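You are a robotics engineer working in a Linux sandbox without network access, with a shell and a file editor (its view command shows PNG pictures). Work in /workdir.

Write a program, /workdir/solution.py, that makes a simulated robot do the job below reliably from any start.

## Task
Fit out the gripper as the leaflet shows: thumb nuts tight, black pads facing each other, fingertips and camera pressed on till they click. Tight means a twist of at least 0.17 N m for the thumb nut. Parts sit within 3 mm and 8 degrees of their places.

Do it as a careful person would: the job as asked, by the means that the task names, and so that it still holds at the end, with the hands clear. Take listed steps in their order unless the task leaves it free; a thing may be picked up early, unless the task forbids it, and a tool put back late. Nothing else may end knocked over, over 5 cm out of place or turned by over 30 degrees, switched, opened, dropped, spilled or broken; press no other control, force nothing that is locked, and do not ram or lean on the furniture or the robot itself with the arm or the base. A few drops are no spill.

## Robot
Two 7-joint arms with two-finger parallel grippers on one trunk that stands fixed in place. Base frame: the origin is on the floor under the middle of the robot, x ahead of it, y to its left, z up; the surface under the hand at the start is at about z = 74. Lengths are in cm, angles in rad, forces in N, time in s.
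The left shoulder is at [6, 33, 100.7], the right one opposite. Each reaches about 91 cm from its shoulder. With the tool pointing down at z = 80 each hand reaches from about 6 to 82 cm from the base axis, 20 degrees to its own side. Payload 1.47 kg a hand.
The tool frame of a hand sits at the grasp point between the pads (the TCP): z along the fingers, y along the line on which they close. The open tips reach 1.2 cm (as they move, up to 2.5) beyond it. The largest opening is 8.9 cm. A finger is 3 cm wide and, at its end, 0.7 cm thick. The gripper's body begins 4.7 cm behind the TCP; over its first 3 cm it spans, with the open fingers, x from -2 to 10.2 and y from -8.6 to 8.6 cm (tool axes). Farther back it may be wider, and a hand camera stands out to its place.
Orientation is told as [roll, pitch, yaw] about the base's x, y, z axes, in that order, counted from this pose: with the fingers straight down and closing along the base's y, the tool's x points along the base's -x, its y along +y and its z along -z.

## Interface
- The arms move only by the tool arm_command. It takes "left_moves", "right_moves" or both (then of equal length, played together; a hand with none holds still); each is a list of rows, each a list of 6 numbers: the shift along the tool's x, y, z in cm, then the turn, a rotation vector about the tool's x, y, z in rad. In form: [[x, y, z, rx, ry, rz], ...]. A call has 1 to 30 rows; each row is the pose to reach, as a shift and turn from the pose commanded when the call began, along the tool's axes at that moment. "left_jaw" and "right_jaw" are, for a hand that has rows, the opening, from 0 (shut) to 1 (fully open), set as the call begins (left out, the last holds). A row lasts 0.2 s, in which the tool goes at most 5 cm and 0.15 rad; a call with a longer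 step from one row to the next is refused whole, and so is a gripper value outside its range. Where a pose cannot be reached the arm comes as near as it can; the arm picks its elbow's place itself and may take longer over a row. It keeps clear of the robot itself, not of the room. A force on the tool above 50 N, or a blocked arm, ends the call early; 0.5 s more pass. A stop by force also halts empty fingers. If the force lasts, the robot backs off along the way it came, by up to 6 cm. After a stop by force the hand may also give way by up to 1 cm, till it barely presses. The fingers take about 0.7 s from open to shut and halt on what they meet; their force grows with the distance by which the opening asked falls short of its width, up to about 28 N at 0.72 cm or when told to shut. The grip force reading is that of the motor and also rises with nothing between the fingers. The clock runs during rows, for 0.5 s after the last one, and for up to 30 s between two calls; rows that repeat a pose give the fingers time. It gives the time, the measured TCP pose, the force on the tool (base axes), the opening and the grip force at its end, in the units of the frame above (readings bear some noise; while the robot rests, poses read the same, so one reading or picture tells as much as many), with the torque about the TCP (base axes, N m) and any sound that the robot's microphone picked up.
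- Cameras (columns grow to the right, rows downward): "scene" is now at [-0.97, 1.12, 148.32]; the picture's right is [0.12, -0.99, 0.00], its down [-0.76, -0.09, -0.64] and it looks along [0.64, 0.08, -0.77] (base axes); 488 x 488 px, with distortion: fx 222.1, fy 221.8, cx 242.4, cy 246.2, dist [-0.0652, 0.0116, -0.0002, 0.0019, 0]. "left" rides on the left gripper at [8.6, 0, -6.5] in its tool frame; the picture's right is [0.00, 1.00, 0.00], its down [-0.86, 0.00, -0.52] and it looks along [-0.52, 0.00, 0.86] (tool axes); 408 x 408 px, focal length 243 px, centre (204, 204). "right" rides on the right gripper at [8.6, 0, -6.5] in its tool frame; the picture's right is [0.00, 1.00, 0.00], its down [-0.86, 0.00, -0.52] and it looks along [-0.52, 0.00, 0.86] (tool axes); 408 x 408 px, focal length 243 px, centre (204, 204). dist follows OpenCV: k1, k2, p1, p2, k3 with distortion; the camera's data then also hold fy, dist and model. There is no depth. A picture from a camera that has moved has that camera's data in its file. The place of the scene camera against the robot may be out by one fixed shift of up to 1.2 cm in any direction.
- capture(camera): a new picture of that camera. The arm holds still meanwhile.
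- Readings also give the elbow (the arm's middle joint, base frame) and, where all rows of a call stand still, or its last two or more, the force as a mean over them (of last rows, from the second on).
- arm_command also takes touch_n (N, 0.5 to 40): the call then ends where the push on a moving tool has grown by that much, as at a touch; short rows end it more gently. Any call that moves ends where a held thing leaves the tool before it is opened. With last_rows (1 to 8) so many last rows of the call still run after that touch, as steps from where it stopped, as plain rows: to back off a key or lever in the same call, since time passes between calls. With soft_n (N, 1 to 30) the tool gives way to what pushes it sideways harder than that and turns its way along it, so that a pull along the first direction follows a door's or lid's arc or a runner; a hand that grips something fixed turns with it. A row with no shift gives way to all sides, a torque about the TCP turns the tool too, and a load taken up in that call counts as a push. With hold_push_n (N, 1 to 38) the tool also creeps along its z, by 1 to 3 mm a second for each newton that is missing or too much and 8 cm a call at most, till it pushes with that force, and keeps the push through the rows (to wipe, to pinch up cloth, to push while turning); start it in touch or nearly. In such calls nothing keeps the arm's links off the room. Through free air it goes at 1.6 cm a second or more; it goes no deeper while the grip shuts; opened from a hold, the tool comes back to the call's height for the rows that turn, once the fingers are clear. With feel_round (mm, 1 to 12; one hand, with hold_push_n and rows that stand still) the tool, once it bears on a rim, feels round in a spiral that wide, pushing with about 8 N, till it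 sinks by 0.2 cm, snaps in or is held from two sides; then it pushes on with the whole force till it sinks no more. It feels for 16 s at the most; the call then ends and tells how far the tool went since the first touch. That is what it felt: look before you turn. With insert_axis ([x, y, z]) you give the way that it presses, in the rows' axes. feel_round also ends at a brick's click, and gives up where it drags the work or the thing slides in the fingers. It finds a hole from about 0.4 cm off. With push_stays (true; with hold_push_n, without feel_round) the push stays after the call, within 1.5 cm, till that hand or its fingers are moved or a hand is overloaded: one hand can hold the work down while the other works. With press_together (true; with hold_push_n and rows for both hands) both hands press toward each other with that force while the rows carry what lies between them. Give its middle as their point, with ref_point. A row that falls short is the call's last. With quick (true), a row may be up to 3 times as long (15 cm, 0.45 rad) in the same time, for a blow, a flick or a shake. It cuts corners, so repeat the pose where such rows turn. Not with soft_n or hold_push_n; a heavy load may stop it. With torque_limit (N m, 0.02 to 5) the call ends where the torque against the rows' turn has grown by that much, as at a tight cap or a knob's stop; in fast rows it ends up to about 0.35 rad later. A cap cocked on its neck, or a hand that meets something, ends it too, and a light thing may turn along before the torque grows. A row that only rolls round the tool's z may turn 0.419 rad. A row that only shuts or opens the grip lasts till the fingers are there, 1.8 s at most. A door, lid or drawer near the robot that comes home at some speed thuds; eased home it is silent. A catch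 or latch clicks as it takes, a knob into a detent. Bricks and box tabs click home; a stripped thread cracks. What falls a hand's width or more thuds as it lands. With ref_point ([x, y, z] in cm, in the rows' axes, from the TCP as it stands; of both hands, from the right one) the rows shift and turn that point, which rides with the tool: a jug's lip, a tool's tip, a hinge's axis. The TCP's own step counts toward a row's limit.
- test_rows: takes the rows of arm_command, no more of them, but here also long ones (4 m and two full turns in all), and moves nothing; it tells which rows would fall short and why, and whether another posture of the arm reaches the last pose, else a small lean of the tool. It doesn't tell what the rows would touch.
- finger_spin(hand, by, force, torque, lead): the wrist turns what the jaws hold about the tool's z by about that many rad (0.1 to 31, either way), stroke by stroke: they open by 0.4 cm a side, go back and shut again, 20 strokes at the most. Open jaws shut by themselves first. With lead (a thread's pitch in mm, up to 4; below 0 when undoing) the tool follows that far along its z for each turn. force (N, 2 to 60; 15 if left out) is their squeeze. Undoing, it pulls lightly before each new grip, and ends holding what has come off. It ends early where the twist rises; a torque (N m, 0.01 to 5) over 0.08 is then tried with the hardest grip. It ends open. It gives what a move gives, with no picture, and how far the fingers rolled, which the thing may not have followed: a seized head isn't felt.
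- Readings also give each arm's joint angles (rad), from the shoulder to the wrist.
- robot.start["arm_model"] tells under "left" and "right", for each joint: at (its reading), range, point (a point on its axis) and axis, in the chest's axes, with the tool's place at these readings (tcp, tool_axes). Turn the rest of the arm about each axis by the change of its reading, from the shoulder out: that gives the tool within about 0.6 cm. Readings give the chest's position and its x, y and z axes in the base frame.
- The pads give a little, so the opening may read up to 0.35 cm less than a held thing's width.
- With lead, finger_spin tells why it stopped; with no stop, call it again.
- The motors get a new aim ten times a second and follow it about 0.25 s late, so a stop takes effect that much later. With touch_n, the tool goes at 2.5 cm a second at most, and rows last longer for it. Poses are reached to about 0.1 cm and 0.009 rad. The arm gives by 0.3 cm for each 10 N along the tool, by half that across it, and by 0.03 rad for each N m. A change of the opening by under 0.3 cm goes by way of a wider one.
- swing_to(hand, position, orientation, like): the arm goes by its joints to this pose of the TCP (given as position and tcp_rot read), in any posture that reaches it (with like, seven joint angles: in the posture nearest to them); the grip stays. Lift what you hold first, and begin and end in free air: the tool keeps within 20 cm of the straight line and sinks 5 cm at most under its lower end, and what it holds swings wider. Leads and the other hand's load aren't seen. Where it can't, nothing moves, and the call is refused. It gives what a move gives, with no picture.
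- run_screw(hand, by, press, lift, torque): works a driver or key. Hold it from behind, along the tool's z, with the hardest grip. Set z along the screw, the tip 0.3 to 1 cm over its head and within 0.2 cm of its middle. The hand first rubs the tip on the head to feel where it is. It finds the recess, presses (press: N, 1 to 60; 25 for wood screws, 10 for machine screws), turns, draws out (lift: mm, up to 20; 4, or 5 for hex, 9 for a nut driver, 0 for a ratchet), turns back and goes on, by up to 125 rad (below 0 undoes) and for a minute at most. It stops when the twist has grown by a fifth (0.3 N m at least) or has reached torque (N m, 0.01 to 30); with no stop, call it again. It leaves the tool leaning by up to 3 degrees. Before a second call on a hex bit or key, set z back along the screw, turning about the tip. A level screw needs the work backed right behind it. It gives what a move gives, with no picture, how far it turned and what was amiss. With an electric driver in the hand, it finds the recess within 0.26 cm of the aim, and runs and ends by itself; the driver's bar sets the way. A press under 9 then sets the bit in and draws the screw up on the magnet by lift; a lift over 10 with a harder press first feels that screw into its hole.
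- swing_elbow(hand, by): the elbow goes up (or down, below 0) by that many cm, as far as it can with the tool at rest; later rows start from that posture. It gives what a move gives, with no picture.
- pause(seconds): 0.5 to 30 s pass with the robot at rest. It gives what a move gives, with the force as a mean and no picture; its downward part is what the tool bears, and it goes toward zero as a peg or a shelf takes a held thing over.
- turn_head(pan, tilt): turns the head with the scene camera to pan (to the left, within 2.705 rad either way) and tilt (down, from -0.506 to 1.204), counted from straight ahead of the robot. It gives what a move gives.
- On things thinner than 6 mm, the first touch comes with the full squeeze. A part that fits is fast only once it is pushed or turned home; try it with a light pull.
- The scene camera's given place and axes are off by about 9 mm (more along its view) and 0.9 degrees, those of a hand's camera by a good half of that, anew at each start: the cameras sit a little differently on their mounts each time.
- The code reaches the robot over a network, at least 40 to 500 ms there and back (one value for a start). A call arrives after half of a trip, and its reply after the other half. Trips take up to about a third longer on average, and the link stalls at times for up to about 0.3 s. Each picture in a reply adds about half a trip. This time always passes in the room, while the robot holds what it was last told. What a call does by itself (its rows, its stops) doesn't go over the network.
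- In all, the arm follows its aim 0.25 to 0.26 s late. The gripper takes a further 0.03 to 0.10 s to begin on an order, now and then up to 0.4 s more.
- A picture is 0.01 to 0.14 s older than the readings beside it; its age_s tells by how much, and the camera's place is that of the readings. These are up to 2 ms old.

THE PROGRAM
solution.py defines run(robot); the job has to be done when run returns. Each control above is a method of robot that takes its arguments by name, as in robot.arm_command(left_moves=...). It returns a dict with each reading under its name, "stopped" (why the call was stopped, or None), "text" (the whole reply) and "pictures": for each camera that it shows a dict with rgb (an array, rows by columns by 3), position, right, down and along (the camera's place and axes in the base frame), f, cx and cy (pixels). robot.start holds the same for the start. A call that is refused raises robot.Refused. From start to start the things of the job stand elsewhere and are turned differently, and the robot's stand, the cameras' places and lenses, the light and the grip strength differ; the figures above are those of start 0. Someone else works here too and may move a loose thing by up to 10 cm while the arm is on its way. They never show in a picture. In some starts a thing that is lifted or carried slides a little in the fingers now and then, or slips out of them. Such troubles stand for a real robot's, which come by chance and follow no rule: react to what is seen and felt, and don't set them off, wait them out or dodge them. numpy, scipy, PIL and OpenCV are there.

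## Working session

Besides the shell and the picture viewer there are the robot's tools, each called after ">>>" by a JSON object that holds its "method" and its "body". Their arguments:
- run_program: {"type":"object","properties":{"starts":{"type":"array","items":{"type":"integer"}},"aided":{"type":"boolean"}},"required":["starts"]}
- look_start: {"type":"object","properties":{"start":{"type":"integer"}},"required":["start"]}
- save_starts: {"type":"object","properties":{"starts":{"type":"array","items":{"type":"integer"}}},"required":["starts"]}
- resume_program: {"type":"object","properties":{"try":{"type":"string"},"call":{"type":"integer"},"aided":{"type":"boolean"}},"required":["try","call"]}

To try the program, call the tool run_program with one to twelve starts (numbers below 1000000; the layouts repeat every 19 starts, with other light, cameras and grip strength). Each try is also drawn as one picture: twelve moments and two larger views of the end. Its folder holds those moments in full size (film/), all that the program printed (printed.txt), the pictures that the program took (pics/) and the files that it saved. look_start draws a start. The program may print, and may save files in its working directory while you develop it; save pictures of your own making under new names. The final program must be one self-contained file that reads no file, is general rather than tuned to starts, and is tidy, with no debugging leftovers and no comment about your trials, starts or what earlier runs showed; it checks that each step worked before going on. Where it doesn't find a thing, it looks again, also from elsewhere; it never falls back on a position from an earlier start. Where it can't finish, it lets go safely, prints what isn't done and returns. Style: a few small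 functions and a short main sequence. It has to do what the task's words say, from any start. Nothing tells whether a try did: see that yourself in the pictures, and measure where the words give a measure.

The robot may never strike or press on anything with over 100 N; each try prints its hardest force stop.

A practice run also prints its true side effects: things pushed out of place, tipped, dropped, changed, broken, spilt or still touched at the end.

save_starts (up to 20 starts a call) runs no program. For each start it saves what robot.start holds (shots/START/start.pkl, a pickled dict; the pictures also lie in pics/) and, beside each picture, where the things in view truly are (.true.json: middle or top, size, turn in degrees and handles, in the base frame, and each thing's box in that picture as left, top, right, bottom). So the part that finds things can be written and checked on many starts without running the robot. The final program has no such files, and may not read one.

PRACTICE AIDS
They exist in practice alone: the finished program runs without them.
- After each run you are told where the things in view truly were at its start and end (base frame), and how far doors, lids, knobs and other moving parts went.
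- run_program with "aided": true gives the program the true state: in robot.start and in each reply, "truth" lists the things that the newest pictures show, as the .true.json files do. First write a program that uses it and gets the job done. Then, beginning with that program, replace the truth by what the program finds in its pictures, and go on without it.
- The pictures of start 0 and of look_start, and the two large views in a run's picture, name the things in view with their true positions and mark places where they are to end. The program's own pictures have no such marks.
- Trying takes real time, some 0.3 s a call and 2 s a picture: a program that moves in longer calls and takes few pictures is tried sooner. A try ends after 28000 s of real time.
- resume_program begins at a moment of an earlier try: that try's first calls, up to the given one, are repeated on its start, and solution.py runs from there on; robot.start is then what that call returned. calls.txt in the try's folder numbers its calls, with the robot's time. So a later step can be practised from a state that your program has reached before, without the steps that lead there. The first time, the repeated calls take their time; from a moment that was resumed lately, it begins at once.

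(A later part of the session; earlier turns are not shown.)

>>> {"method": "resume_program", "body": {"try": "016_start16", "call": 271, "aided": true}}

```text
start 16: the program ran to its end; ended at 457 s after 19 calls; force stops 0; side effects: none; picture: runs/018_start16/film.png
truly, at the start (base frame, cm): camera plate middle [51.1, 20.2, 74.8], turned -178.0 degrees; gripper body middle [68.9, 30.3, 78.1], turned -160.0 degrees; gripper finger middle [71.6, -13.0, 77.6], turned 95.0 degrees; gripper finger middle [57.3, -29.8, 77.6], turned -76.0 degrees; thumb nut middle [56.0, 6.6, 74.7], turned 111.0 degrees; fingertip middle [46.8, -24.1, 75.4], turned 157.0 degrees; thumb nut middle [64.7, -13.5, 74.7], turned -42.0 degrees; fingertip middle [52.9, -7.4, 75.4], turned 24.0 degrees; wrist camera middle [44.7, -12.2, 75.4], turned -38.0 degrees; plate rest middle [58.8, 18.5, 74.7], turned -90.0 degrees
truly, at the end (base frame, cm): camera plate middle [63.8, 1.5, 78.8], turned -90.0 degrees; gripper body middle [66.8, 1.5, 82.8], turned 89.0 degrees; gripper finger middle [66.9, 5.9, 89.0], turned 88.0 degrees; gripper finger middle [66.7, -2.9, 89.0], turned -91.0 degrees; thumb nut middle [56.0, 6.6, 74.7], turned 111.0 degrees; fingertip middle [46.8, -24.1, 75.4], turned 157.0 degrees; thumb nut middle [66.7, -4.8, 86.9], turned -26.0 degrees; fingertip middle [52.9, -7.4, 75.4], turned 24.0 degrees; wrist camera middle [44.7, -12.2, 75.4], turned -38.0 degrees; gripper leaflet middle [90.7, 1.0, 87.3], turned -90.0 degrees; plate rest middle [58.8, 18.5, 74.7], turned -90.0 degrees
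   [274 arm_co] row 4 (right hand): the torque grew by the amount asked; 
own 0.2 s-1.105 w 2.35 ff 27.8 F [1.2 0.4 0.9] T [0.01, 0.02, -0.1] [(86.9, -17.0)]
   [277 arm_co] row 4 (right hand): the torque grew by the amount asked; 
own 0.25 s-1.161 w 2.37 ff 27.7 F [1.2 1.6 0.6] T [0.02, 0.0, 0.01] [(86.9, -19.0)]
   [280 arm_co] row 6 (right hand): the torque grew by the amount asked; 
own 0.3 s-1.234 w 2.36 ff 27.9 F [0.  0.5 0.1] T [-0.05, 0.01, -0.03] [(86.9, -22.0)]
own 0.35 s-2.049 w 2.4 ff 28.1 F [-0.2  0.9 -1. ] T [0.01, -0.09, 0.05] [(87.0, -24.0)]
own 0.4 s-2.053 w 2.42 ff 27.1 F [ 1.5  1.1 -0.1] T [-0.01, -0.01, 0.04] [(86.9, -25.0)]
   [288 finger] fingers rolled: 0.297 | strokes: 2 | stopped: the twist at the wrist rose to the torque asked for
spin 0.25 s-1.295 w 3.68 ff 0.0 F [-0.5  1.  -0.3] T [-0.02, -0.04, 0.0] [(86.9, -26.0)]
   [290 finger] fingers rolled: 0.995 | strokes: 1
spin 0.35 s-1.976 w 3.73 ff 0.0 F [ 1.  -0.3 -0.2] T [0.01, 0.01, -0.03] [(86.9, -26.0)]
```

```bash
cd /workdir; ls; ls src dev runs; wc -l src/*; cat src/1_geo.py src/2_parts.py
```

```text
dev
pics
runs
shots
solution.py
src
start0
tmp
dev:
aid.py
base.py
build.py
crop.py
e1.py
e2.py
e3.py
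e4.py
e5.py
e6.py
e7.py
f1.py
f2.py
f3.py
f4.py
f5.py
f6.py
fv.py
geo.py
hand0.py
lf.py
lib.py
mont.py
mot.py
off.py
shape.py
t1.py
t2.py
t3.py
t4.py
t5.py
t6.py
t7.py
tri.py

runs:
002_start1
003_start16
004_start16
005_start16
006_start16
007_start16
008_start16
009_start16
009_start2
010_start0
010_start16
011_start0
012_start16
013_start16
014_start16
015_start16
016_start16
017_start16
018_start16

src:
1_geo.py
2_parts.py
3_arm.py
4_vision.py
6_plan.py
7_job.py
  178 src/1_geo.py
   89 src/2_parts.py
  174 src/3_arm.py
  124 src/4_vision.py
  139 src/6_plan.py
  105 src/7_job.py
  809 total
"""Fits out the gripper on its stand: plate, body, fingers, thumb nuts, fingertips and wrist camera.

Things are found by matching their shapes to the pictures of the hand cameras. Lengths are in cm.
"""
import collections
import functools
import itertools

import cv2
import numpy as np
from scipy.spatial.transform import Rotation

UP = np.array([0.0, 0.0, 1.0])


class Trouble(Exception):
    """A step did not work."""


# ---------------------------------------------------------------- geometry

def pose(p=(0, 0, 0), turn=(0, 0, 0)):
    """4x4 pose from a position and a rotation vector."""
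    T = np.eye(4)
    T[:3, :3] = cv2.Rodrigues(np.asarray(turn, float))[0]
    T[:3, 3] = p
    return T


def flat(x, y, z, yaw=0.0):
    return pose((x, y, z), (0, 0, yaw))


def inv(T):
    return np.linalg.inv(T)


def apply(T, points):
    return np.asarray(points) @ np.swapaxes(T[..., :3, :3], -1, -2) + (T[:3, 3] if T.ndim == 2 else T[:, None, :3, 3])


def raised(T, height):
    return pose(UP * height) @ T


def nudged(T, step):
    """The pose shifted and turned about its own origin, along the base's axes."""
    return pose(T[:3, 3] + step[:3], step[3:]) @ pose(-T[:3, 3]) @ T


def turn_of(T):
    return Rotation.from_matrix(T[:3, :3]).as_rotvec()


def yaw_of(T):
    return np.arctan2(T[1, 0], T[0, 0])


def apart(A, B):
    """Distance and angle between two poses."""
    return np.linalg.norm(A[:3, 3] - B[:3, 3]), np.linalg.norm(turn_of(A @ inv(B)))


def wrap(angle):
    return (angle + np.pi) % (2 * np.pi) - np.pi


def unit(v):
    return v / (np.linalg.norm(v, axis=-1, keepdims=True) + 1e-12)


def grid(*axes):
    return np.stack(np.meshgrid(*axes, indexing="ij"), -1).reshape(-1, len(axes))


def spaced(lo, hi, gap):
    return np.linspace(lo, hi, int(np.ceil((hi - lo) / gap)) + 1)


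class Box:
    def __init__(self, x, y, z, paint=None, bevel=0.0):
        self.lo, self.hi = np.array([x, y, z], float).T
        self.paint, self.bevel = paint, bevel

    def distance(self, P):
        q = np.maximum(self.lo - P, P - self.hi)
        return np.linalg.norm(np.maximum(q, 0), axis=-1) + np.minimum(q.max(-1), 0)

    def hides(self, P, eye, shrink):
        ray = eye - P + 1e-9
        a, b = (self.lo + shrink - P) / ray, (self.hi - shrink - P) / ray
        near, far = np.minimum(a, b).max(-1), np.maximum(a, b).min(-1)
        return (near < far) & (far > 0) & (near < 1) & (self.hi - self.lo > 2 * shrink).all()

    def skin(self, gap):
        P = grid(*[spaced(a, b, gap) for a, b in zip(self.lo, self.hi)])
        return P[self.distance(P) > -1e-6]

    def edges(self, eye, gap):
        r = self.bevel
        for k in range(3):
            i, j = (k + 1) % 3, (k + 2) % 3
            n = int((self.hi[k] - self.lo[k] - 2 * r) / gap + 0.37)
            for si, sj in itertools.product((-1, 1), repeat=2):
                corner = np.zeros(3)
                corner[i] = self.hi[i] if si > 0 else self.lo[i]
                corner[j] = self.hi[j] if sj > 0 else self.lo[j]
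                facing = int(si * (eye[i] - corner[i]) > 0) + int(sj * (eye[j] - corner[j]) > 0)
                if n < 1 or facing == 0 or (facing == 2 and r > 0.15):
                    continue
                out, side = np.zeros((2, 3))
                out[[i, j]] = si, sj
                side[[i, j]] = (si, sj) if facing == 2 else (corner[j] - eye[j], eye[i] - corner[i])
                P = np.tile(corner + r * (unit(side) * np.sign(side @ out) - out), (n, 1))
                P[:, k] = self.lo[k] + r + (np.arange(n) + 0.5) / n * (self.hi[k] - self.lo[k] - 2 * r)
                yield P, np.tile(np.eye(3)[k], (n, 1))


class Rod:
    """Upright cylinder; with no height it is a ring on a face."""

    def __init__(self, x, y, r, z, paint=None, bevel=0.0):
        self.lo, self.hi = np.array([x - r, y - r, z[0]], float), np.array([x + r, y + r, z[1]], float)
        self.xy, self.r, self.paint, self.bevel = np.array([x, y], float), r, paint, bevel

    def distance(self, P):
        q = np.stack([np.linalg.norm(P[..., :2] - self.xy, axis=-1) - self.r,
                      np.maximum(self.lo[2] - P[..., 2], P[..., 2] - self.hi[2])], -1)
        return np.linalg.norm(np.maximum(q, 0), axis=-1) + np.minimum(q.max(-1), 0)

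    def hides(self, P, eye, shrink):
        ray = eye - P + 1e-9
        a, b = (self.lo[2] + shrink - P[:, 2]) / ray[:, 2], (self.hi[2] - shrink - P[:, 2]) / ray[:, 2]
        near, far = np.maximum(np.minimum(a, b), 0), np.minimum(np.maximum(a, b), 1)
        off = P[:, :2] - self.xy
        t = np.clip(-(off * ray[:, :2]).sum(1) / (ray[:, :2] ** 2).sum(1), near, far)
        miss = np.linalg.norm(off + t[:, None] * ray[:, :2], axis=1)
        return (near < far) & (miss < self.r - shrink) & (self.hi[2] - self.lo[2] > 2 * shrink)

    def skin(self, gap):
        r, a, z = grid(spaced(0, self.r, gap)[1:], spaced(0, 2 * np.pi, min(1.6, gap / self.r))[1:],
                       spaced(self.lo[2], self.hi[2], gap)).T
        P = np.c_[self.xy[0] + r * np.cos(a), self.xy[1] + r * np.sin(a), z]
        return P[self.distance(P) > -1e-6]

    def edges(self, eye, gap):
        n = max(6, int(2 * np.pi * self.r / gap))
        a = np.arange(n) * 2 * np.pi / n
        out = np.c_[np.cos(a), np.sin(a), np.zeros(n)]
        along = np.c_[-np.sin(a), np.cos(a), np.zeros(n)]
        height = self.hi[2] - self.lo[2]
        for z, up in [(self.hi[2], 1), (self.lo[2], -1)][:2 if height else 1]:
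            P = np.r_[self.xy, z] + self.r * out
            if self.bevel:
                both = out + UP * up
                side = unit(np.cross(along, eye - P))
                side *= np.sign((side * both).sum(1))[:, None]
                crease = (((eye - P) * out).sum(1) > 0) & (up * (eye[2] - z) > 0)
                side[crease] = unit(both[crease])
                P += self.bevel * (side - both)
            yield P, along
        n = int((height - 2 * self.bevel) / gap + 0.37)
        away = eye[:2] - self.xy
        if n > 0 and np.linalg.norm(away) > self.r:
            for sign in (-1, 1):
                a = np.arctan2(away[1], away[0]) + sign * np.arccos(self.r / np.linalg.norm(away))
                P = np.tile(np.r_[self.xy + self.r * np.array([np.cos(a), np.sin(a)]), 0], (n, 1))
                P[:, 2] = self.lo[2] + self.bevel + (np.arange(n) + 0.5) / n * (height - 2 * self.bevel)
                yield P, np.tile(UP, (n, 1))


def hidden(solids, P, eye, margin=None):
    out = np.zeros(len(P), bool)
    for s in solids:
        out |= s.hides(P, eye, 0.02 + 0.45 * s.bevel if margin is None else -margin)
    return out


# ---------------------------------------------------------------- the things of the job

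class Kind:
    """The shape of a thing, standing upright on z = 0, and how it is held and fitted.

    grips: (middle, axis along which the jaws close, width, cost); symmetry: equal looks per full turn;
    engage: how far it sinks over its pins.
    """

    def __init__(self, name, solids, marks=(), grips=(), symmetry=1, engage=0.0):
        self.name, self.solids, self.marks, self.grips, self.engage = name, solids, list(marks), grips, engage
        self.twins = np.array([flat(0, 0, 0, 2 * np.pi * k / symmetry) for k in range(symmetry)])
        lo, hi = np.min([s.lo for s in solids], 0), np.max([s.hi for s in solids], 0)
        self.bounds = Box(*zip(lo, hi))
        self.middle, self.radius = (lo + hi) / 2, np.linalg.norm(hi - lo) / 2
        self.skin = np.vstack([s.skin(max(0.7, self.radius / 8)) for s in solids])

    def outline(self, eye, gap):
        """Points on the edges that can be seen from the eye, and the edges' directions."""
        points, tangents = [], []
        for s in self.solids + self.marks:
            found = list(s.edges(eye, gap)) if s.paint or s in self.marks else []
            if found:
                P, D = np.vstack([f[0] for f in found]), np.vstack([f[1] for f in found])
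                free = np.ones(len(P), bool)
                for other in self.solids:
                    if other is not s and other.paint == s.paint and s not in self.marks:
                        free &= other.distance(P) > 0.03 + s.bevel
                points.append(P[free])
                tangents.append(D[free])
        P, D = np.vstack(points), np.vstack(tangents)
        keep = ~hidden(self.solids, P, eye)
        return P[keep], D[keep]


class Thing:
    def __init__(self, kind, T, fixed=False):
        self.kind, self.T, self.fixed = kind, T, fixed

    @property
    def middle(self):
        return apply(self.T, self.kind.middle)


def both_sides(make):
    return [solid for s in (-1, 1) for solid in make(s)]


STAND = Kind("stand",
             [Box((-9.49, 4.98), (-8.99, 8.99), (0, 0.92), "slate"), Rod(0, 0, 3.6, (0.9, 1.58), "steel"),
              Rod(0, 0, 2.4, (1.58, 3)), Rod(0, 0, 3.16, (3, 4), "steel", 0.1),
              Rod(-6.6, 0, 0.9, (0.9, 4), "steel", 0.1)]
             + both_sides(lambda s: [Rod(0, 1.7 * s, 0.39, (3.7, 6.1), "steel", 0.2)]))
LEAFLET = Kind("leaflet", [Box((0, 0.3), (-21, 21), (0.6, 30.3), "paper"), Box((0.3, 12), (-20.5, 20.5), (8, 30))])
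WALL = Kind("wall", [Box((-150, 150), (-20, 0), (-80, 120))])
REST = Kind("plate rest",
            [Box((-2.9, 2.9), (-0.8, 0.8), (0, 0.6), "wood")]
            + both_sides(lambda s: [Box(sorted((2.9 * s, 4.1 * s)), (-4, 4), (0, 1.4), "wood")]), symmetry=2)
PLATE = Kind("camera plate",
             [Box((-8.8, 2.8), (-2.8, 2.8), (0, 0.69), "red"),
              Box((-7.17, -6.03), (-0.57, 0.57), (0.4, 1.62), "steel", 0.09)],
             marks=both_sides(lambda s: [Rod(0, 1.7 * s, 0.42, (0.69, 0.69))]),
             grips=[((x, 0, 0.5), 1, 5.6, cost) for x, cost in ((-1.5, 0), (0, 0.3), (-3, 0.5), (-5, 2), (-7, 4))],
             engage=2.1)
BODY = Kind("gripper body",
            [Box((-2.47, 2.47), (-7.97, 7.97), (1.75, 5.7), "blue", 0.42), Box((-2.3, 2.3), (-3, 3), (0, 1.75)),
             Box((-0.62, 0.62), (-3, 3), (5, 6.2), "steel")]
            + both_sides(lambda s: [Box((-1.4, 1.4), sorted((2.41 * s, 7.5 * s)), (5.3, 6.7), "black", 0.06),
                                    Rod(0, 3.7 * s, 0.3, (6.3, 7.7), "steel", 0.15),
                                    Rod(0, 6.3 * s, 0.29, (6.3, 8.33), "steel", 0.15)]),
            grips=[((0, 0, 4.2), 0, 5.0, 0)], symmetry=2, engage=1.4)
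FINGER = Kind("gripper finger",
              [Box((-3.11, 2.2), (-1.1, 1.1), (0, 0.79), "steel", 0.03),
               Box((1.93, 3.08), (-1.1, 1.1), (0, 5.87), "steel", 0.03),
               Box((2.22, 2.78), (-0.7, 0.7), (5.6, 7.31), "steel", 0.07)],
              marks=[Rod(x, 0, 0.305, (0.79, 0.79)) for x in (0.7, -1.9)],
              grips=[((2.5, 0, 4.6), 0, 1.2, 0), ((2.5, 0, 3.0), 1, 2.2, 3), ((2.5, 0, 4.6), 1, 2.2, 4)], engage=1.6)
NUT = Kind("thumb nut", [Rod(0, 0, 1.2, (0.45, 1.41), "brass", 0.08), Rod(0, 0, 0.75, (0, 0.45))],
           marks=[Rod(0, 0, 0.28, (1.41, 1.41))], grips=[((0, 0, 0.95), 1, 2.4, 0)], symmetry=24, engage=0.8)
TIP = Kind("fingertip",
           [Box((-0.81, 0.81), (-1.29, 1.29), (0, 2.81), "orange", 0.09),
            Box((0.6, 1.08), (-1.19, 1.19), (0.37, 2.72), "black", 0.07)],
           grips=[((0, 0, 1.8), 1, 2.6, 0), ((0.15, 0, 1.8), 0, 1.9, 0.5)], engage=1.4)
CAMERA = Kind("wrist camera",
              [Box((-1.5, 1.5), (-2.2, 2.2), (0, 2.85), "shell", 0.28),
               Box((-1.13, 1.13), (-1.93, 1.93), (2.7, 2.86), "black")],
              grips=[((0, 0, 1.7), 1, 4.4, 0), ((0, 0, 1.7), 0, 3.0, 0)], symmetry=2, engage=0.9)
```

```bash
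cd /workdir; cat src/3_arm.py src/4_vision.py
```

```text
# ---------------------------------------------------------------- the arm and its hand

DOWN = np.diag([-1.0, 1.0, -1.0, 1.0])
OPEN = 8.89
UPPER_ARM, FOREARM, FOREARM_BEND = 29.77, 35.12, 0.2226
WRIST_OFFSET, WRIST_LENGTH, ROLL_LIMIT = 7.6, 24.7, 2.8
ELBOW_IN = {"left": 0.0, "right": 5.5}  # the right elbow is kept in from the wall
MOUNT = np.array([[0, -0.8567, -0.5158, 8.6], [1, 0, 0, 0], [0, -0.5158, 0.8567, -6.5], [0, 0, 0, 1]])
PALM = [Box((-2, 3), (-5, 5), (-10, -4.7)), Box((-3.2, 3.6), (-4.8, 4.8), (-15, -10)),
        Box((3, 10.2), (-2, 2), (-8.5, -4.9)), Rod(0, 0, 4.6, (-30, -15))]
PALM_SKIN = np.vstack([s.skin(gap) for s, gap in zip(PALM, (1.3, 2, 1.2, 3))])


def finger_end(width):
    """How far the fingers reach beyond the TCP at this opening."""
    return 5.5 * np.sqrt(1 - ((width / 2 - 0.9) / 5.5) ** 2) - 2.99


def jaw_solids(width):
    end, w = finger_end(width), width / 2
    steps = [(0.85, 0, 2), (1.3, 2, 4), (2.6, 4, 5), (3.6, 5, 8)]
    return both_sides(lambda s: [Box((-1.6, 1.6), sorted((s * w, s * (w + t))), (end - b, end - a))
                                 for t, a, b in steps]) + [Box((-2, 2.5), (-8.6, 8.6), (-14, -4.7))]


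def hand_skin(width):
    """Points on the hand, in the tool frame, and the berth that each of them needs."""
    back = np.array([0, 0.5, 1, 1.5, 2, 2.6, 3.2, 3.9, 4.6, 5.4, 6.2, 7.2])
    thick = np.interp(back, [0, 4, 6.2, 7.2], [0.72, 2.0, 3.3, 5.1])
    P = np.array([(x, s * min(width / 2 + k * t, 8.6), finger_end(width) - d) for d, t in zip(back, thick)
                  for x in np.linspace(-1.55, 1.55, 6 if d < 2 else 4) for k in (0, 1) for s in (-1, 1)])
    berth = np.r_[0.06 + 0.05 * (finger_end(width) - P[:, 2]), np.interp(-PALM_SKIN[:, 2], [5, 30], [0.7, 2])]
    return np.vstack([P, PALM_SKIN]), berth


def tool_pose(p, spin, lean=(0, 0)):
    """Tool pointing down, spun about the vertical, then leant by a level rotation vector."""
    return pose(p, (*lean, 0)) @ pose(turn=(0, 0, spin)) @ DOWN


def spin_and_lean(T):
    axis = np.cross(-UP, T[:3, 2])
    lean = unit(axis) * np.arctan2(np.linalg.norm(axis), -T[2, 2])
    return yaw_of(pose(turn=-lean) @ T @ DOWN), lean[:2]


class Hand:
    """One arm: its readings, its kinematics and the calls that move it."""

    def __init__(self, robot, name):
        self.robot, self.name, self.model = robot, name, robot.start["arm_model"][name]
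        self.side = 1 if name == "left" else -1
        self.shoulder, self.home = np.array([6, 33 * self.side, 100.7]), (35, 33 * self.side, 102)
        self.mount, self.offsets = MOUNT, []
        self.held = self.hold = None
        self.read(robot.start)
        self.aim = self.at

    def read(self, reply):
        self.reply = reply
        turn = Rotation.from_euler("xyz", reply[self.name + "_tcp_rot"]).as_rotvec()
        self.at = pose(reply[self.name + "_position"], turn) @ DOWN
        self.width = reply[self.name + "_gripper_width"]
        self.force = np.array(reply[self.name + "_force"])
        self.joints = np.array(reply[self.name + "_joint angles"])
        self.roll = self.side * self.joints[6]

    def posture(self, T):
        """For tool poses, with the elbow up: the reach to spare, the last joint's angle, the forearm's ends."""
        axis = T[..., :3, 2]
        root = T[..., :3, 3] - WRIST_LENGTH * axis - self.shoulder
        fore = unit(root * [1, 1, 0])
        for _ in range(4):
            out = unit(fore - (fore * axis).sum(-1, keepdims=True) * axis)
            wrist = root - WRIST_OFFSET * out
            span = np.linalg.norm(wrist, axis=-1)
            bend = np.arccos(np.clip((span ** 2 + FOREARM ** 2 - UPPER_ARM ** 2) / (2 * span * FOREARM), -1, 1))
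            rise = (np.arcsin(wrist[..., 2] / span) - bend + FOREARM_BEND)[..., None]
            fore = unit(wrist * [1, 1, 0]) * np.cos(rise) + np.sin(rise) * UP
        roll = np.arctan2((T[..., :3, 1] * out).sum(-1), (T[..., :3, 0] * out).sum(-1))
        flex = np.abs((fore * axis).sum(-1))
        spare = np.minimum(np.minimum(UPPER_ARM + FOREARM - span, span - 24), 40 * (0.93 - flex))
        wrist = wrist + self.shoulder
        return spare, roll, wrist, wrist - FOREARM * fore + 6.5 * unit(np.cross(fore, UP))

    def strain(self, T):
        """The cost of holding these poses; infinite where the arm cannot."""
        spare, roll = self.posture(T)[:2]
        lean = np.arccos(np.clip(-T[..., 2, 2], -1, 1))
        cost = 4 * lean + 1.5 * np.maximum(4 - spare, 0) + 2 * np.maximum(np.abs(roll) - 2, 0) + 0.2 * np.abs(roll)
        return np.where((spare > 0.8) & (np.abs(roll) < ROLL_LIMIT) & (lean < 1.3), cost, np.inf)

    def line(self, A, B, step=4.0, turn_step=0.125):
        """Poses from A to B, spinning the way round that the last joint allows."""
        (spin_a, lean_a), (spin_b, lean_b) = spin_and_lean(A), spin_and_lean(B)
        roll = self.posture(B)[1] - (self.roll if A is self.aim else self.posture(A)[1])
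        spin = roll + wrap(spin_b - spin_a - roll)
        turn = np.hypot(spin, np.linalg.norm(lean_b - lean_a))
        n = int(max(np.linalg.norm(B[:3, 3] - A[:3, 3]) / step, turn / turn_step)) + 1
        return [tool_pose(A[:3, 3] + t * (B[:3, 3] - A[:3, 3]), spin_a + t * spin, lean_a + t * (lean_b - lean_a))
                for t in np.arange(1, n + 1) / n]

    def send(self, poses, width=None, **options):
        """One call through these poses; tells whether it ran to its end."""
        steps = [inv(self.aim) @ T for T in poses]
        options[self.name + "_moves"] = [np.r_[S[:3, 3], turn_of(S)].tolist() for S in steps]
        if width is not None:
            options[self.name + "_jaw"] = float(np.clip(width / OPEN, 0, 1))
        self.read(self.robot.arm_command(**options))
        whole = not self.reply["stopped"] and "out of reach" not in self.reply["text"]
        off, turned = apart(self.at, poses[-1])
        self.aim = poses[-1] if whole and off < 0.3 and turned < 0.02 and "hold_push_n" not in options else self.at
        return whole

    def go(self, T, step=4.0, **options):
        """Moves straight to the pose; tells whether it got there."""
        poses = self.line(self.aim, T, step)
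        while poses:
            if self.steady_rows(poses) < min(len(poses), 6):
                self.tuck_elbow()
            n = max(3, self.steady_rows(poses))
            if not self.send(poses[:n], **options):
                return False
            poses = poses[n:]
        return True

    def links(self, joints):
        """For these joint angles: the tool's Jacobian, and how far the elbow is from its place, sideways."""
        T, points, axes = np.eye(4), [], []
        for point, axis, turn in zip(self.model["point"], self.model["axis"], joints - self.model["at"]):
            points.append(apply(T, point))
            axes.append(T[:3, :3] @ axis)
            T = T @ pose(point, np.multiply(axis, turn)) @ inv(pose(point))
        J = np.c_[np.cross(axes, apply(T, self.model["tcp"]) - np.array(points)), axes].T
        return J, (points[3] - points[0]) @ unit(np.cross(UP, points[5] - points[0])) - ELBOW_IN[self.name]

    def steady_rows(self, poses):
        """Through how many of these poses the arm can go before its elbow has wandered too far."""
        joints, last = self.joints, self.aim
        for n, T in enumerate(poses[:25]):
            twist = np.r_[T[:3, 3] - last[:3, 3], turn_of(T @ inv(last))]
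            joints, last = joints + np.linalg.pinv(self.links(joints)[0]) @ twist, T
            if abs(self.links(joints)[1]) > 4.5 and len(poses) > 2:
                return n
        return n + 1

    def tuck_elbow(self):
        """Swings the elbow back to its place, a little at a time so that the tool stays where it is."""
        for _ in range(4):
            joints = self.joints
            for _ in range(25):
                J, astray = self.links(joints)
                step = 0.02 * np.linalg.svd(J)[2][-1]
                after = joints - step * np.sign((self.links(joints + step)[1] - astray) * astray)
                if abs(astray) < 0.3 or abs(after[6]) > max(2.98, abs(joints[6])):
                    break
                joints = after
            if np.linalg.norm(joints - self.joints) < 0.19:
                return
            angles = Rotation.from_matrix((self.aim @ DOWN)[:3, :3]).as_euler("xyz")
            self.read(self.robot.swing_to(hand=self.name, position=self.aim[:3, 3].tolist(),
                                          orientation=angles.tolist(), like=joints.tolist()))

    def jaws(self, width):
        self.send([self.aim], width)

    def capture(self):
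        """Takes a picture at rest."""
        self.send([self.aim])
        view = View(self, self.robot.capture(camera=self.name)["pictures"][self.name])
        self.offsets.append(self.at[:3, 3] - (view.given @ inv(MOUNT))[:3, 3])
        return view


# ---------------------------------------------------------------- seeing

class View:
    """A picture of a hand camera."""

    def __init__(self, hand, picture):
        self.hand, self.jaws = hand, jaw_solids(hand.width)
        self.given = pose(picture["position"], turn_of(np.array([picture[k] for k in ("right", "down", "along")]).T))
        self.f, self.centre = picture["f"], np.array([picture["cx"], picture["cy"]]) - 0.5
        self.rgb = picture["rgb"].astype(np.float32) / 255
        self.lab = cv2.GaussianBlur(cv2.cvtColor(self.rgb, cv2.COLOR_RGB2Lab) * np.float32([1, 1.5, 1.5]), (0, 0), 0.6)
        self.locate()

    def locate(self):
        self.tool = pose(np.median(self.hand.offsets or [np.zeros(3)], 0)) @ self.given @ inv(MOUNT)
        self.camera = self.tool @ self.hand.mount
        self.eye, self.inward = self.camera[:3, 3], inv(self.camera)

    def project(self, P):
        Q = apply(self.inward, P)
        return Q[..., :2] / np.maximum(Q[..., 2:], 1e-3) * self.f + self.centre

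    def shows(self, P, others=()):
        """Which points are in the picture and hidden neither by the hand nor by other things."""
        uv = self.project(P)
        seen = (uv > 5).all(1) & (uv < np.array(self.rgb.shape[1::-1]) - [6, 24]).all(1)
        for solids, T, margin in [(self.jaws, self.tool, 0.2)] + [(t.kind.solids, t.T, 0.04) for t in others]:
            if seen.any():
                back = inv(T)
                seen[seen] = ~hidden(solids, apply(back, P[seen]), apply(back, self.eye), margin)
        return seen

    def outline(self, thing, others=(), spacing=4.0):
        """The thing's visible edge points: their places, their pixels and the edges' normals in the picture."""
        gap = max(0.12, spacing * np.linalg.norm(thing.middle - self.eye) / self.f)
        P, D = thing.kind.outline(apply(inv(thing.T), self.eye), gap)
        P, D = apply(thing.T, P), D @ thing.T[:3, :3].T
        seen = self.shows(P, in_between(others, thing, self.eye))
        P, D = P[seen], D[seen]
        uv = self.project(P)
        return P, uv, unit(self.project(P + 0.01 * D) - uv)[:, ::-1] * [1, -1]

    def nearest_edges(self, uv, normal, reach):
        """The offset along each normal to the likeliest edge, and its strength."""
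        t = np.arange(-reach - 1, reach + 1.01, 0.5)
        across = uv[:, None] + t[:, None] * normal[:, None]
        profile = sum(sample(self.lab, across + a * normal[:, None, ::-1] * [-1, 1]) for a in (-1, 0, 1)) / 3
        slope = np.linalg.norm(profile[:, 2:] - profile[:, :-2], axis=2)
        peak = (slope[:, 1:-1] >= slope[:, :-2]) & (slope[:, 1:-1] > slope[:, 2:])
        merit = peak * np.sqrt(slope[:, 1:-1]) * np.exp(-(t[2:-2] / reach) ** 2)
        row, best = np.arange(len(uv)), merit.argmax(1)
        a, b, c = (slope[row, best + k] for k in range(3))
        return t[best + 2] + 0.5 * np.clip(0.5 * (a - c) / (a - 2 * b + c - 1e-9), -0.5, 0.5), b * (merit.max(1) > 0)


def sample(image, uv):
    return cv2.remap(image, uv.astype(np.float32), None, cv2.INTER_CUBIC, borderMode=cv2.BORDER_REPLICATE)


def in_between(others, thing, eye):
    """The other things that may hide a part of this one."""
    ray = thing.middle - eye
    return [t for t in others if t is not thing and t.kind.radius + thing.kind.radius > np.linalg.norm(
        t.middle - eye - np.clip((t.middle - eye) @ ray / (ray @ ray), 0, 1) * ray)]


def edge_equations(view, thing, others, reach):
    """Rows that tie each edge offset to a step of the thing and to a step of the camera on its mount."""
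    P, uv, normal = view.outline(thing, others)
    if len(P) < 4:
        return np.zeros((0, 6)), np.zeros((0, 6)), np.zeros(0), np.zeros(0)
    offset, strength = view.nearest_edges(uv, normal, reach)
    Q = apply(view.inward, P)
    slope = np.c_[normal, -(normal * Q[:, :2]).sum(1) / Q[:, 2]] * view.f / Q[:, 2:]
    world = slope @ view.camera[:3, :3].T
    return (np.c_[world, np.cross(P - thing.T[:3, 3], world)], -np.c_[slope, np.cross(Q, slope)],
            offset, np.clip((strength - 1) / 5, 0, 1))


def robust_step(J, offset, weight, reach, stiffness, gone):
    """Least squares that forgives stray edges, held to the prior from which it has already gone so far."""
    step = np.zeros(J.shape[1])
    for k in range(10):
        w = 4 * weight / (1 + ((offset - J @ step) / ((0.15 * reach + 0.1) * max(1, 4 - k))) ** 2) ** 2
        step = np.linalg.solve(J.T @ (J * w[:, None]) + stiffness, J.T @ (w * offset) - stiffness @ gone)
    return step


def fit(thing, views, spread, others=(), axes=np.eye(3), reaches=(4, 2.5, 1.5, 1.5)):
    """Moves the thing onto its edges; spread is how far it may shift and turn along and about the axes.

    Returns the share of its outline that then lies on an edge.
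    """
    frame = np.kron(np.eye(2), axes)
    stiffness, gone = frame @ np.diag(np.array(spread, float) ** -2) @ frame.T, np.zeros(6)
    for reach in reaches:
        J, _, offset, weight = map(np.concatenate, zip(*[edge_equations(v, thing, others, reach) for v in views]))
        if len(J) < 8:
            return 0.0
        step = robust_step(J, offset, weight, reach, stiffness, gone)
        thing.T, gone = nudged(thing.T, step), gone + step
    return np.mean(np.minimum(1, 2 * weight) * (np.abs(offset - J @ step) < 0.7))


def calibrate(hands, stand, views, others):
    """Finds how each camera sits on its hand, along with the stand's place."""
    stiffness = np.diag(np.array([2, 2, 0.5, 1e-3, 1e-3, 0.1] + ([0.5] * 3 + [0.02] * 3) * len(hands)) ** -2.0)
    gone = np.zeros(len(stiffness))
    for reach in (12, 10, 7, 5, 3, 2, 1.5, 1.5):
        rows = []
        for view in views:
            view.locate()
            of_stand, of_camera, offset, weight = edge_equations(view, stand, others, reach)
            rows.append((np.hstack([of_stand] + [of_camera * (h is view.hand) for h in hands]), offset, weight))
        J, offset, weight = map(np.concatenate, zip(*rows))
        step = robust_step(J, offset, weight, reach, stiffness, gone)
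        stand.T, gone = nudged(stand.T, step[:6]), gone + step
        for hand, change in zip(hands, step[6:].reshape(-1, 6)):
            hand.mount = hand.mount @ pose(change[:3], change[3:])
    for view in views:
        view.locate()
    return np.mean(np.abs(offset - J @ step) < 0.7)
```

```bash
cd /workdir; cat src/6_plan.py src/7_job.py
```

```text
# ---------------------------------------------------------------- planning

PARKED = Kind("parked hand", [Rod(0, 0, 10.5, (-2, 45))])
BACK_OFF = 6.5
Plan = collections.namedtuple("Plan", "cost hand start grasp width opening goal")


def clearance(world, hand, poses, width, things, load=None):
    """For each tool pose, the room left round the hand, the arm and the load (points in the tool frame)."""
    poses = np.asarray(poses)
    skin, berth = hand_skin(width)
    if load is not None:
        skin, berth = np.vstack([skin, load]), np.r_[berth, np.zeros(len(load))]
    wrist, elbow = hand.posture(poses)[2:]
    P = np.concatenate([apply(poses, skin), np.linspace(wrist, elbow, 4, axis=1)], 1)
    berth = np.r_[berth, [7.0] * 4]
    room = np.minimum(P[..., 2] - world.table - berth, 3)
    for thing in list(things) + [Thing(PARKED, pose(h.home)) for h in world.hands if h is not hand]:
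        Q = apply(inv(thing.T), P.reshape(-1, 3)).reshape(P.shape)
        near = thing.kind.bounds.distance(Q) - berth < room
        if near.any():
            gap = np.min([s.distance(Q[near]) for s in thing.kind.solids], 0)
            room[near] = np.minimum(room[near], gap - np.broadcast_to(berth, near.shape)[near])
    return room.min(1)


@functools.lru_cache(None)
def grasps(kind):
    """Tool poses in the thing's frame, with the width between the pads and a cost."""
    found = []
    for middle, axis, width, cost in kind.grips:
        for sign, angle in itertools.product((-1, 1), np.radians(np.arange(-180, 180, 10))):
            y = sign * np.eye(3)[axis]
            z = pose(turn=y * angle)[:3, :3] @ -UP
            for depth, aside in itertools.product((1.5, 1.1, 0.7, 0.25), (0, -0.7, 0.7)):
                G = np.eye(4)
                G[:3, :3] = np.c_[np.cross(y, z), y, z]
                G[:3, 3] = middle - G[:3, :3] @ [aside, 0, finger_end(width) - depth]
                found.append((G, width, cost + abs(aside) + 1.2 * (1.5 - depth)))
    return [np.array(column) for column in zip(*found)]


def backed(T, distances):
    return [T @ pose((0, 0, -d)) for d in distances]


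def room_to_grip(world, hand, thing, place, grasp, width, opening):
    """The room for gripping, or letting go of, the thing at this place, and for lifting or lowering it."""
    others, T = world.others(thing), place @ grasp
    way_in = backed(T, (0, 1.5, 3, 4.5, BACK_OFF))
    way_up = [raised(T, h) for h in (0, 1.5, 3.2)]
    if not np.isfinite(hand.strain(np.array(way_in + way_up))).all():
        return -1.0
    return min(clearance(world, hand, way_in, opening, others + [Thing(thing.kind, place)]).min() + 0.1,
               clearance(world, hand, way_up, width, others).min() + 0.1)


def plan_move(world, thing, goals, start=None, limit=np.inf):
    """The hand and grasp that take the thing to one of the goals at the least cost, or None."""
    G, widths, costs = grasps(thing.kind)
    ends = [(thing.T if start is None else start) @ thing.kind.twins, np.asarray(goals)]
    ranked = []
    for hand in world.hands:
        strains = [end_strain(world, hand, places[:, None] @ G, widths) for places in ends]
        total = costs + strains[0].min(0) + 1.5 * strains[1].min(0) + (hand is not world.busy)
        ranked += [(total[i], i, hand, [s[:, i] for s in strains]) for i in np.flatnonzero(np.isfinite(total))]
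    best = None
    for bound, i, hand, strains in sorted(ranked, key=lambda r: r[:2])[:400]:
        if bound > (best.cost - 0.3 if best else limit):
            break
        for slack in (1.8, 0.9):
            cost, chosen = costs[i] + (hand is not world.busy) + 1.5 * (slack < 1), []
            for places, strain, weight in zip(ends, strains, (1, 1.5)):
                for k in np.argsort(strain)[:min(8, np.isfinite(strain).sum())]:
                    room = room_to_grip(world, hand, thing, places[k], G[i], widths[i], widths[i] + slack)
                    if room > 0.1:
                        cost += weight * strain[k]
                        chosen.append(places[k])
                        break
                else:
                    break
            if len(chosen) == 2:
                if not best or cost < best.cost:
                    best = Plan(cost, hand, chosen[0], G[i], widths[i], widths[i] + slack, chosen[1])
                break
    return best


def end_strain(world, hand, T, widths):
    """The strain of tool poses, infinite where a finger would dig into the table."""
    lowest = (T[..., 2, 3] + finger_end(widths) * T[..., 2, 2] - 1.55 * np.abs(T[..., 2, 0])
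              - (widths / 2 + 0.9) * np.abs(T[..., 2, 1]))
    return np.where(lowest > world.table + 0.06, hand.strain(T), np.inf)


def route(world, hand, B, width):
    """Via poses on which the hand and its load get to B without touching anything."""
    A, things = hand.aim, world.others(hand.held)
    load = apply(inv(hand.hold), hand.held.kind.skin) if hand.held else None
    room_a, room_b = clearance(world, hand, [A, B], width, things, load)

    def free(a, b):
        poses = np.array(hand.line(a, b, 1.5, 0.08))
        spare, roll = hand.posture(poses)[:2]
        from_a, from_b = (np.linalg.norm(poses[:, :3, 3] - T[:3, 3], axis=1) for T in (A, B))
        need = np.minimum(np.minimum(room_a + 0.1 * from_a, room_b + 0.1 * from_b) - 0.15, 1.2)
        return (spare.min() > 0.3 and np.abs(roll).max() < max(2.95, abs(roll[0]) + 0.01)
                and (clearance(world, hand, poses, width, things, load) > need).all())

    def stations(T):
        inward = unit((hand.shoulder - T[:3, 3]) * [1, 1, 0])
        for rise, pull in itertools.product((0, 3, 6, 10, 14, 19, 25), (0, 7, 15, 25)):
            via = pose(UP * rise + inward * pull) @ T
            if rise + pull == 0 or free(T, via):
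                yield via

    if free(A, B):
        return [B]
    pairs = itertools.product(stations(A), stations(B))
    for a, b in sorted(pairs, key=lambda p: apart(A, p[0])[0] + apart(*p)[0] + apart(p[1], B)[0])[:250]:
        if free(a, b):
            return [T for T, end in ((a, A), (b, B)) if apart(T, end)[0] > 0.1] + [B]
    raise Trouble(f"the {hand.name} hand has no free way")


def viewpoints(world, hand, point, distance, width=OPEN):
    """Tool poses from which the camera looks at the point, and the cost of each."""
    poses = []
    for spin, pitch in grid(np.radians(np.arange(-180, 180, 15)), np.linspace(-0.6, 0.4, 6)):
        T = pose(turn=UP * spin) @ pose(turn=(0, pitch, 0)) @ DOWN
        T[:3, 3] = point - apply(T @ MOUNT, (0, 0, distance))
        poses.append(T)
    poses = np.array(poses)
    cost = hand.strain(poses)
    poses, cost = poses[np.isfinite(cost)], cost[np.isfinite(cost)]
    free = clearance(world, hand, poses, width, world.things) > 1.3 if len(poses) else []
    return poses[free], cost[free]


# ---------------------------------------------------------------- the job

class World:
    def __init__(self, robot):
        self.robot, self.table = robot, 74.0
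        self.hands = [Hand(robot, "left"), Hand(robot, "right")]
        self.things, self.busy = [], None

    def others(self, thing):
        return [t for t in self.things if t is not thing]

    def all(self, kind, fixed):
        return [t for t in self.things if t.kind is kind and t.fixed == fixed]


def travel(world, hand, T, width=None):
    """Takes the hand to the pose, after parking the other one."""
    if world.busy not in (None, hand):
        park(world, world.busy)
    world.busy = hand
    for via in route(world, hand, T, hand.width if width is None else max(width, hand.width)):
        if not hand.go(via, 2.5 if hand.held else 4.0, width=width):
            raise Trouble(f"the {hand.name} hand was stopped on its way")


def park(world, hand):
    world.busy = None
    travel(world, hand, tool_pose(hand.home, np.pi + np.clip(hand.roll, -2.2, 2.2)))
    world.busy = None


def look(world, hand, point, distance, along, width=OPEN):
    """Takes a picture of the point, looking as nearly as it can along the given direction."""
    poses, cost = viewpoints(world, hand, np.asarray(point, float), distance, width)
    if not len(poses):
        raise Trouble("no place to look from")
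    sight = (poses @ MOUNT)[:, :3, 2]
    travel(world, hand, poses[np.argmin(0.1 * cost + np.arccos(np.clip(sight @ unit(along), -1, 1)))], width)
    return hand.capture()


def sight(bearing, dip):
    return np.array([np.cos(bearing) * np.cos(dip), np.sin(bearing) * np.cos(dip), -np.sin(dip)])


def bearing_to(hand, point):
    return np.arctan2(*(point - hand.shoulder)[1::-1])


def survey(world, stand):
    """Pictures of the stand from many sides, and of the table round it."""
    views = []
    park(world, world.hands[1])
    for hand in world.hands:
        for x, y in ((52, 24), (74, 28)):
            point = np.array([x, stand.T[1, 3] * 0.5 + y * hand.side, world.table])
            views.append(look(world, hand, point, 36, sight(0, 1.05)))
        ahead = bearing_to(hand, stand.middle)
        for turn, dip in ((1.3, 1.1), (0.4, 0.65), (-0.3, 1.3), (-1.2, 0.9)):
            views.append(look(world, hand, stand.middle, 25, sight(ahead + turn * hand.side, dip)))
        point = np.array([48, stand.T[1, 3], world.table])
        views.append(look(world, hand, point, 34, sight(-0.6 * hand.side, 1.1)))
    return views


ON_TABLE = (0.6, 0.6, 0.03, 0.003, 0.003, 0.15)
ON_PINS = (0.1, 0.1, 0.02, 0.002, 0.002, 0.03)
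ANYHOW = (0.5, 0.5, 0.5, 0.1, 0.1, 0.1)
IN_HAND = (0.08, 0.05, 0.08, 0.01, 0.03, 0.01)


def pick(world, thing, plan):
    hand = plan.hand
    thing.T = plan.start
    travel(world, hand, thing.T @ plan.grasp @ pose((0, 0, -BACK_OFF)), plan.opening)
    fit(thing, [hand.capture()], ON_TABLE, world.things)
    if not hand.go(thing.T @ plan.grasp, 2.0, touch_n=6):
        raise Trouble("touched")
    hand.jaws(max(0, plan.width - 1.2))
    hand.held, hand.hold = thing, inv(thing.T) @ hand.at
    print("   width", hand.width, plan.width, hand.force, hand.reply[hand.name + "_finger_force"])
    hand.go(raised(hand.aim, 3.2), 1.5)


def see_hold(world, hand):
    """Looks how the held thing sits in the fingers."""
    thing, view = hand.held, hand.capture()
    thing.T = view.tool @ inv(hand.hold)
    score = fit(thing, [view], IN_HAND, world.things, view.tool[:3, :3])
    hand.hold = inv(thing.T) @ view.tool
    return view


def hover(world, hand, support, seat):
    thing = hand.held
    travel(world, hand, raised(support.T @ seat, thing.kind.engage + 1.2) @ hand.hold)
    for _ in range(2):
        view = see_hold(world, hand)
        if support.kind is not STAND:
            fit(support, [view], ON_PINS, world.things, reaches=(3, 2, 1.5))
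        above = raised(support.T @ seat, thing.kind.engage + 0.4)
        print("   hover err", show(inv(above) @ thing.T))
        hand.go(above @ inv(thing.T) @ hand.aim)
```

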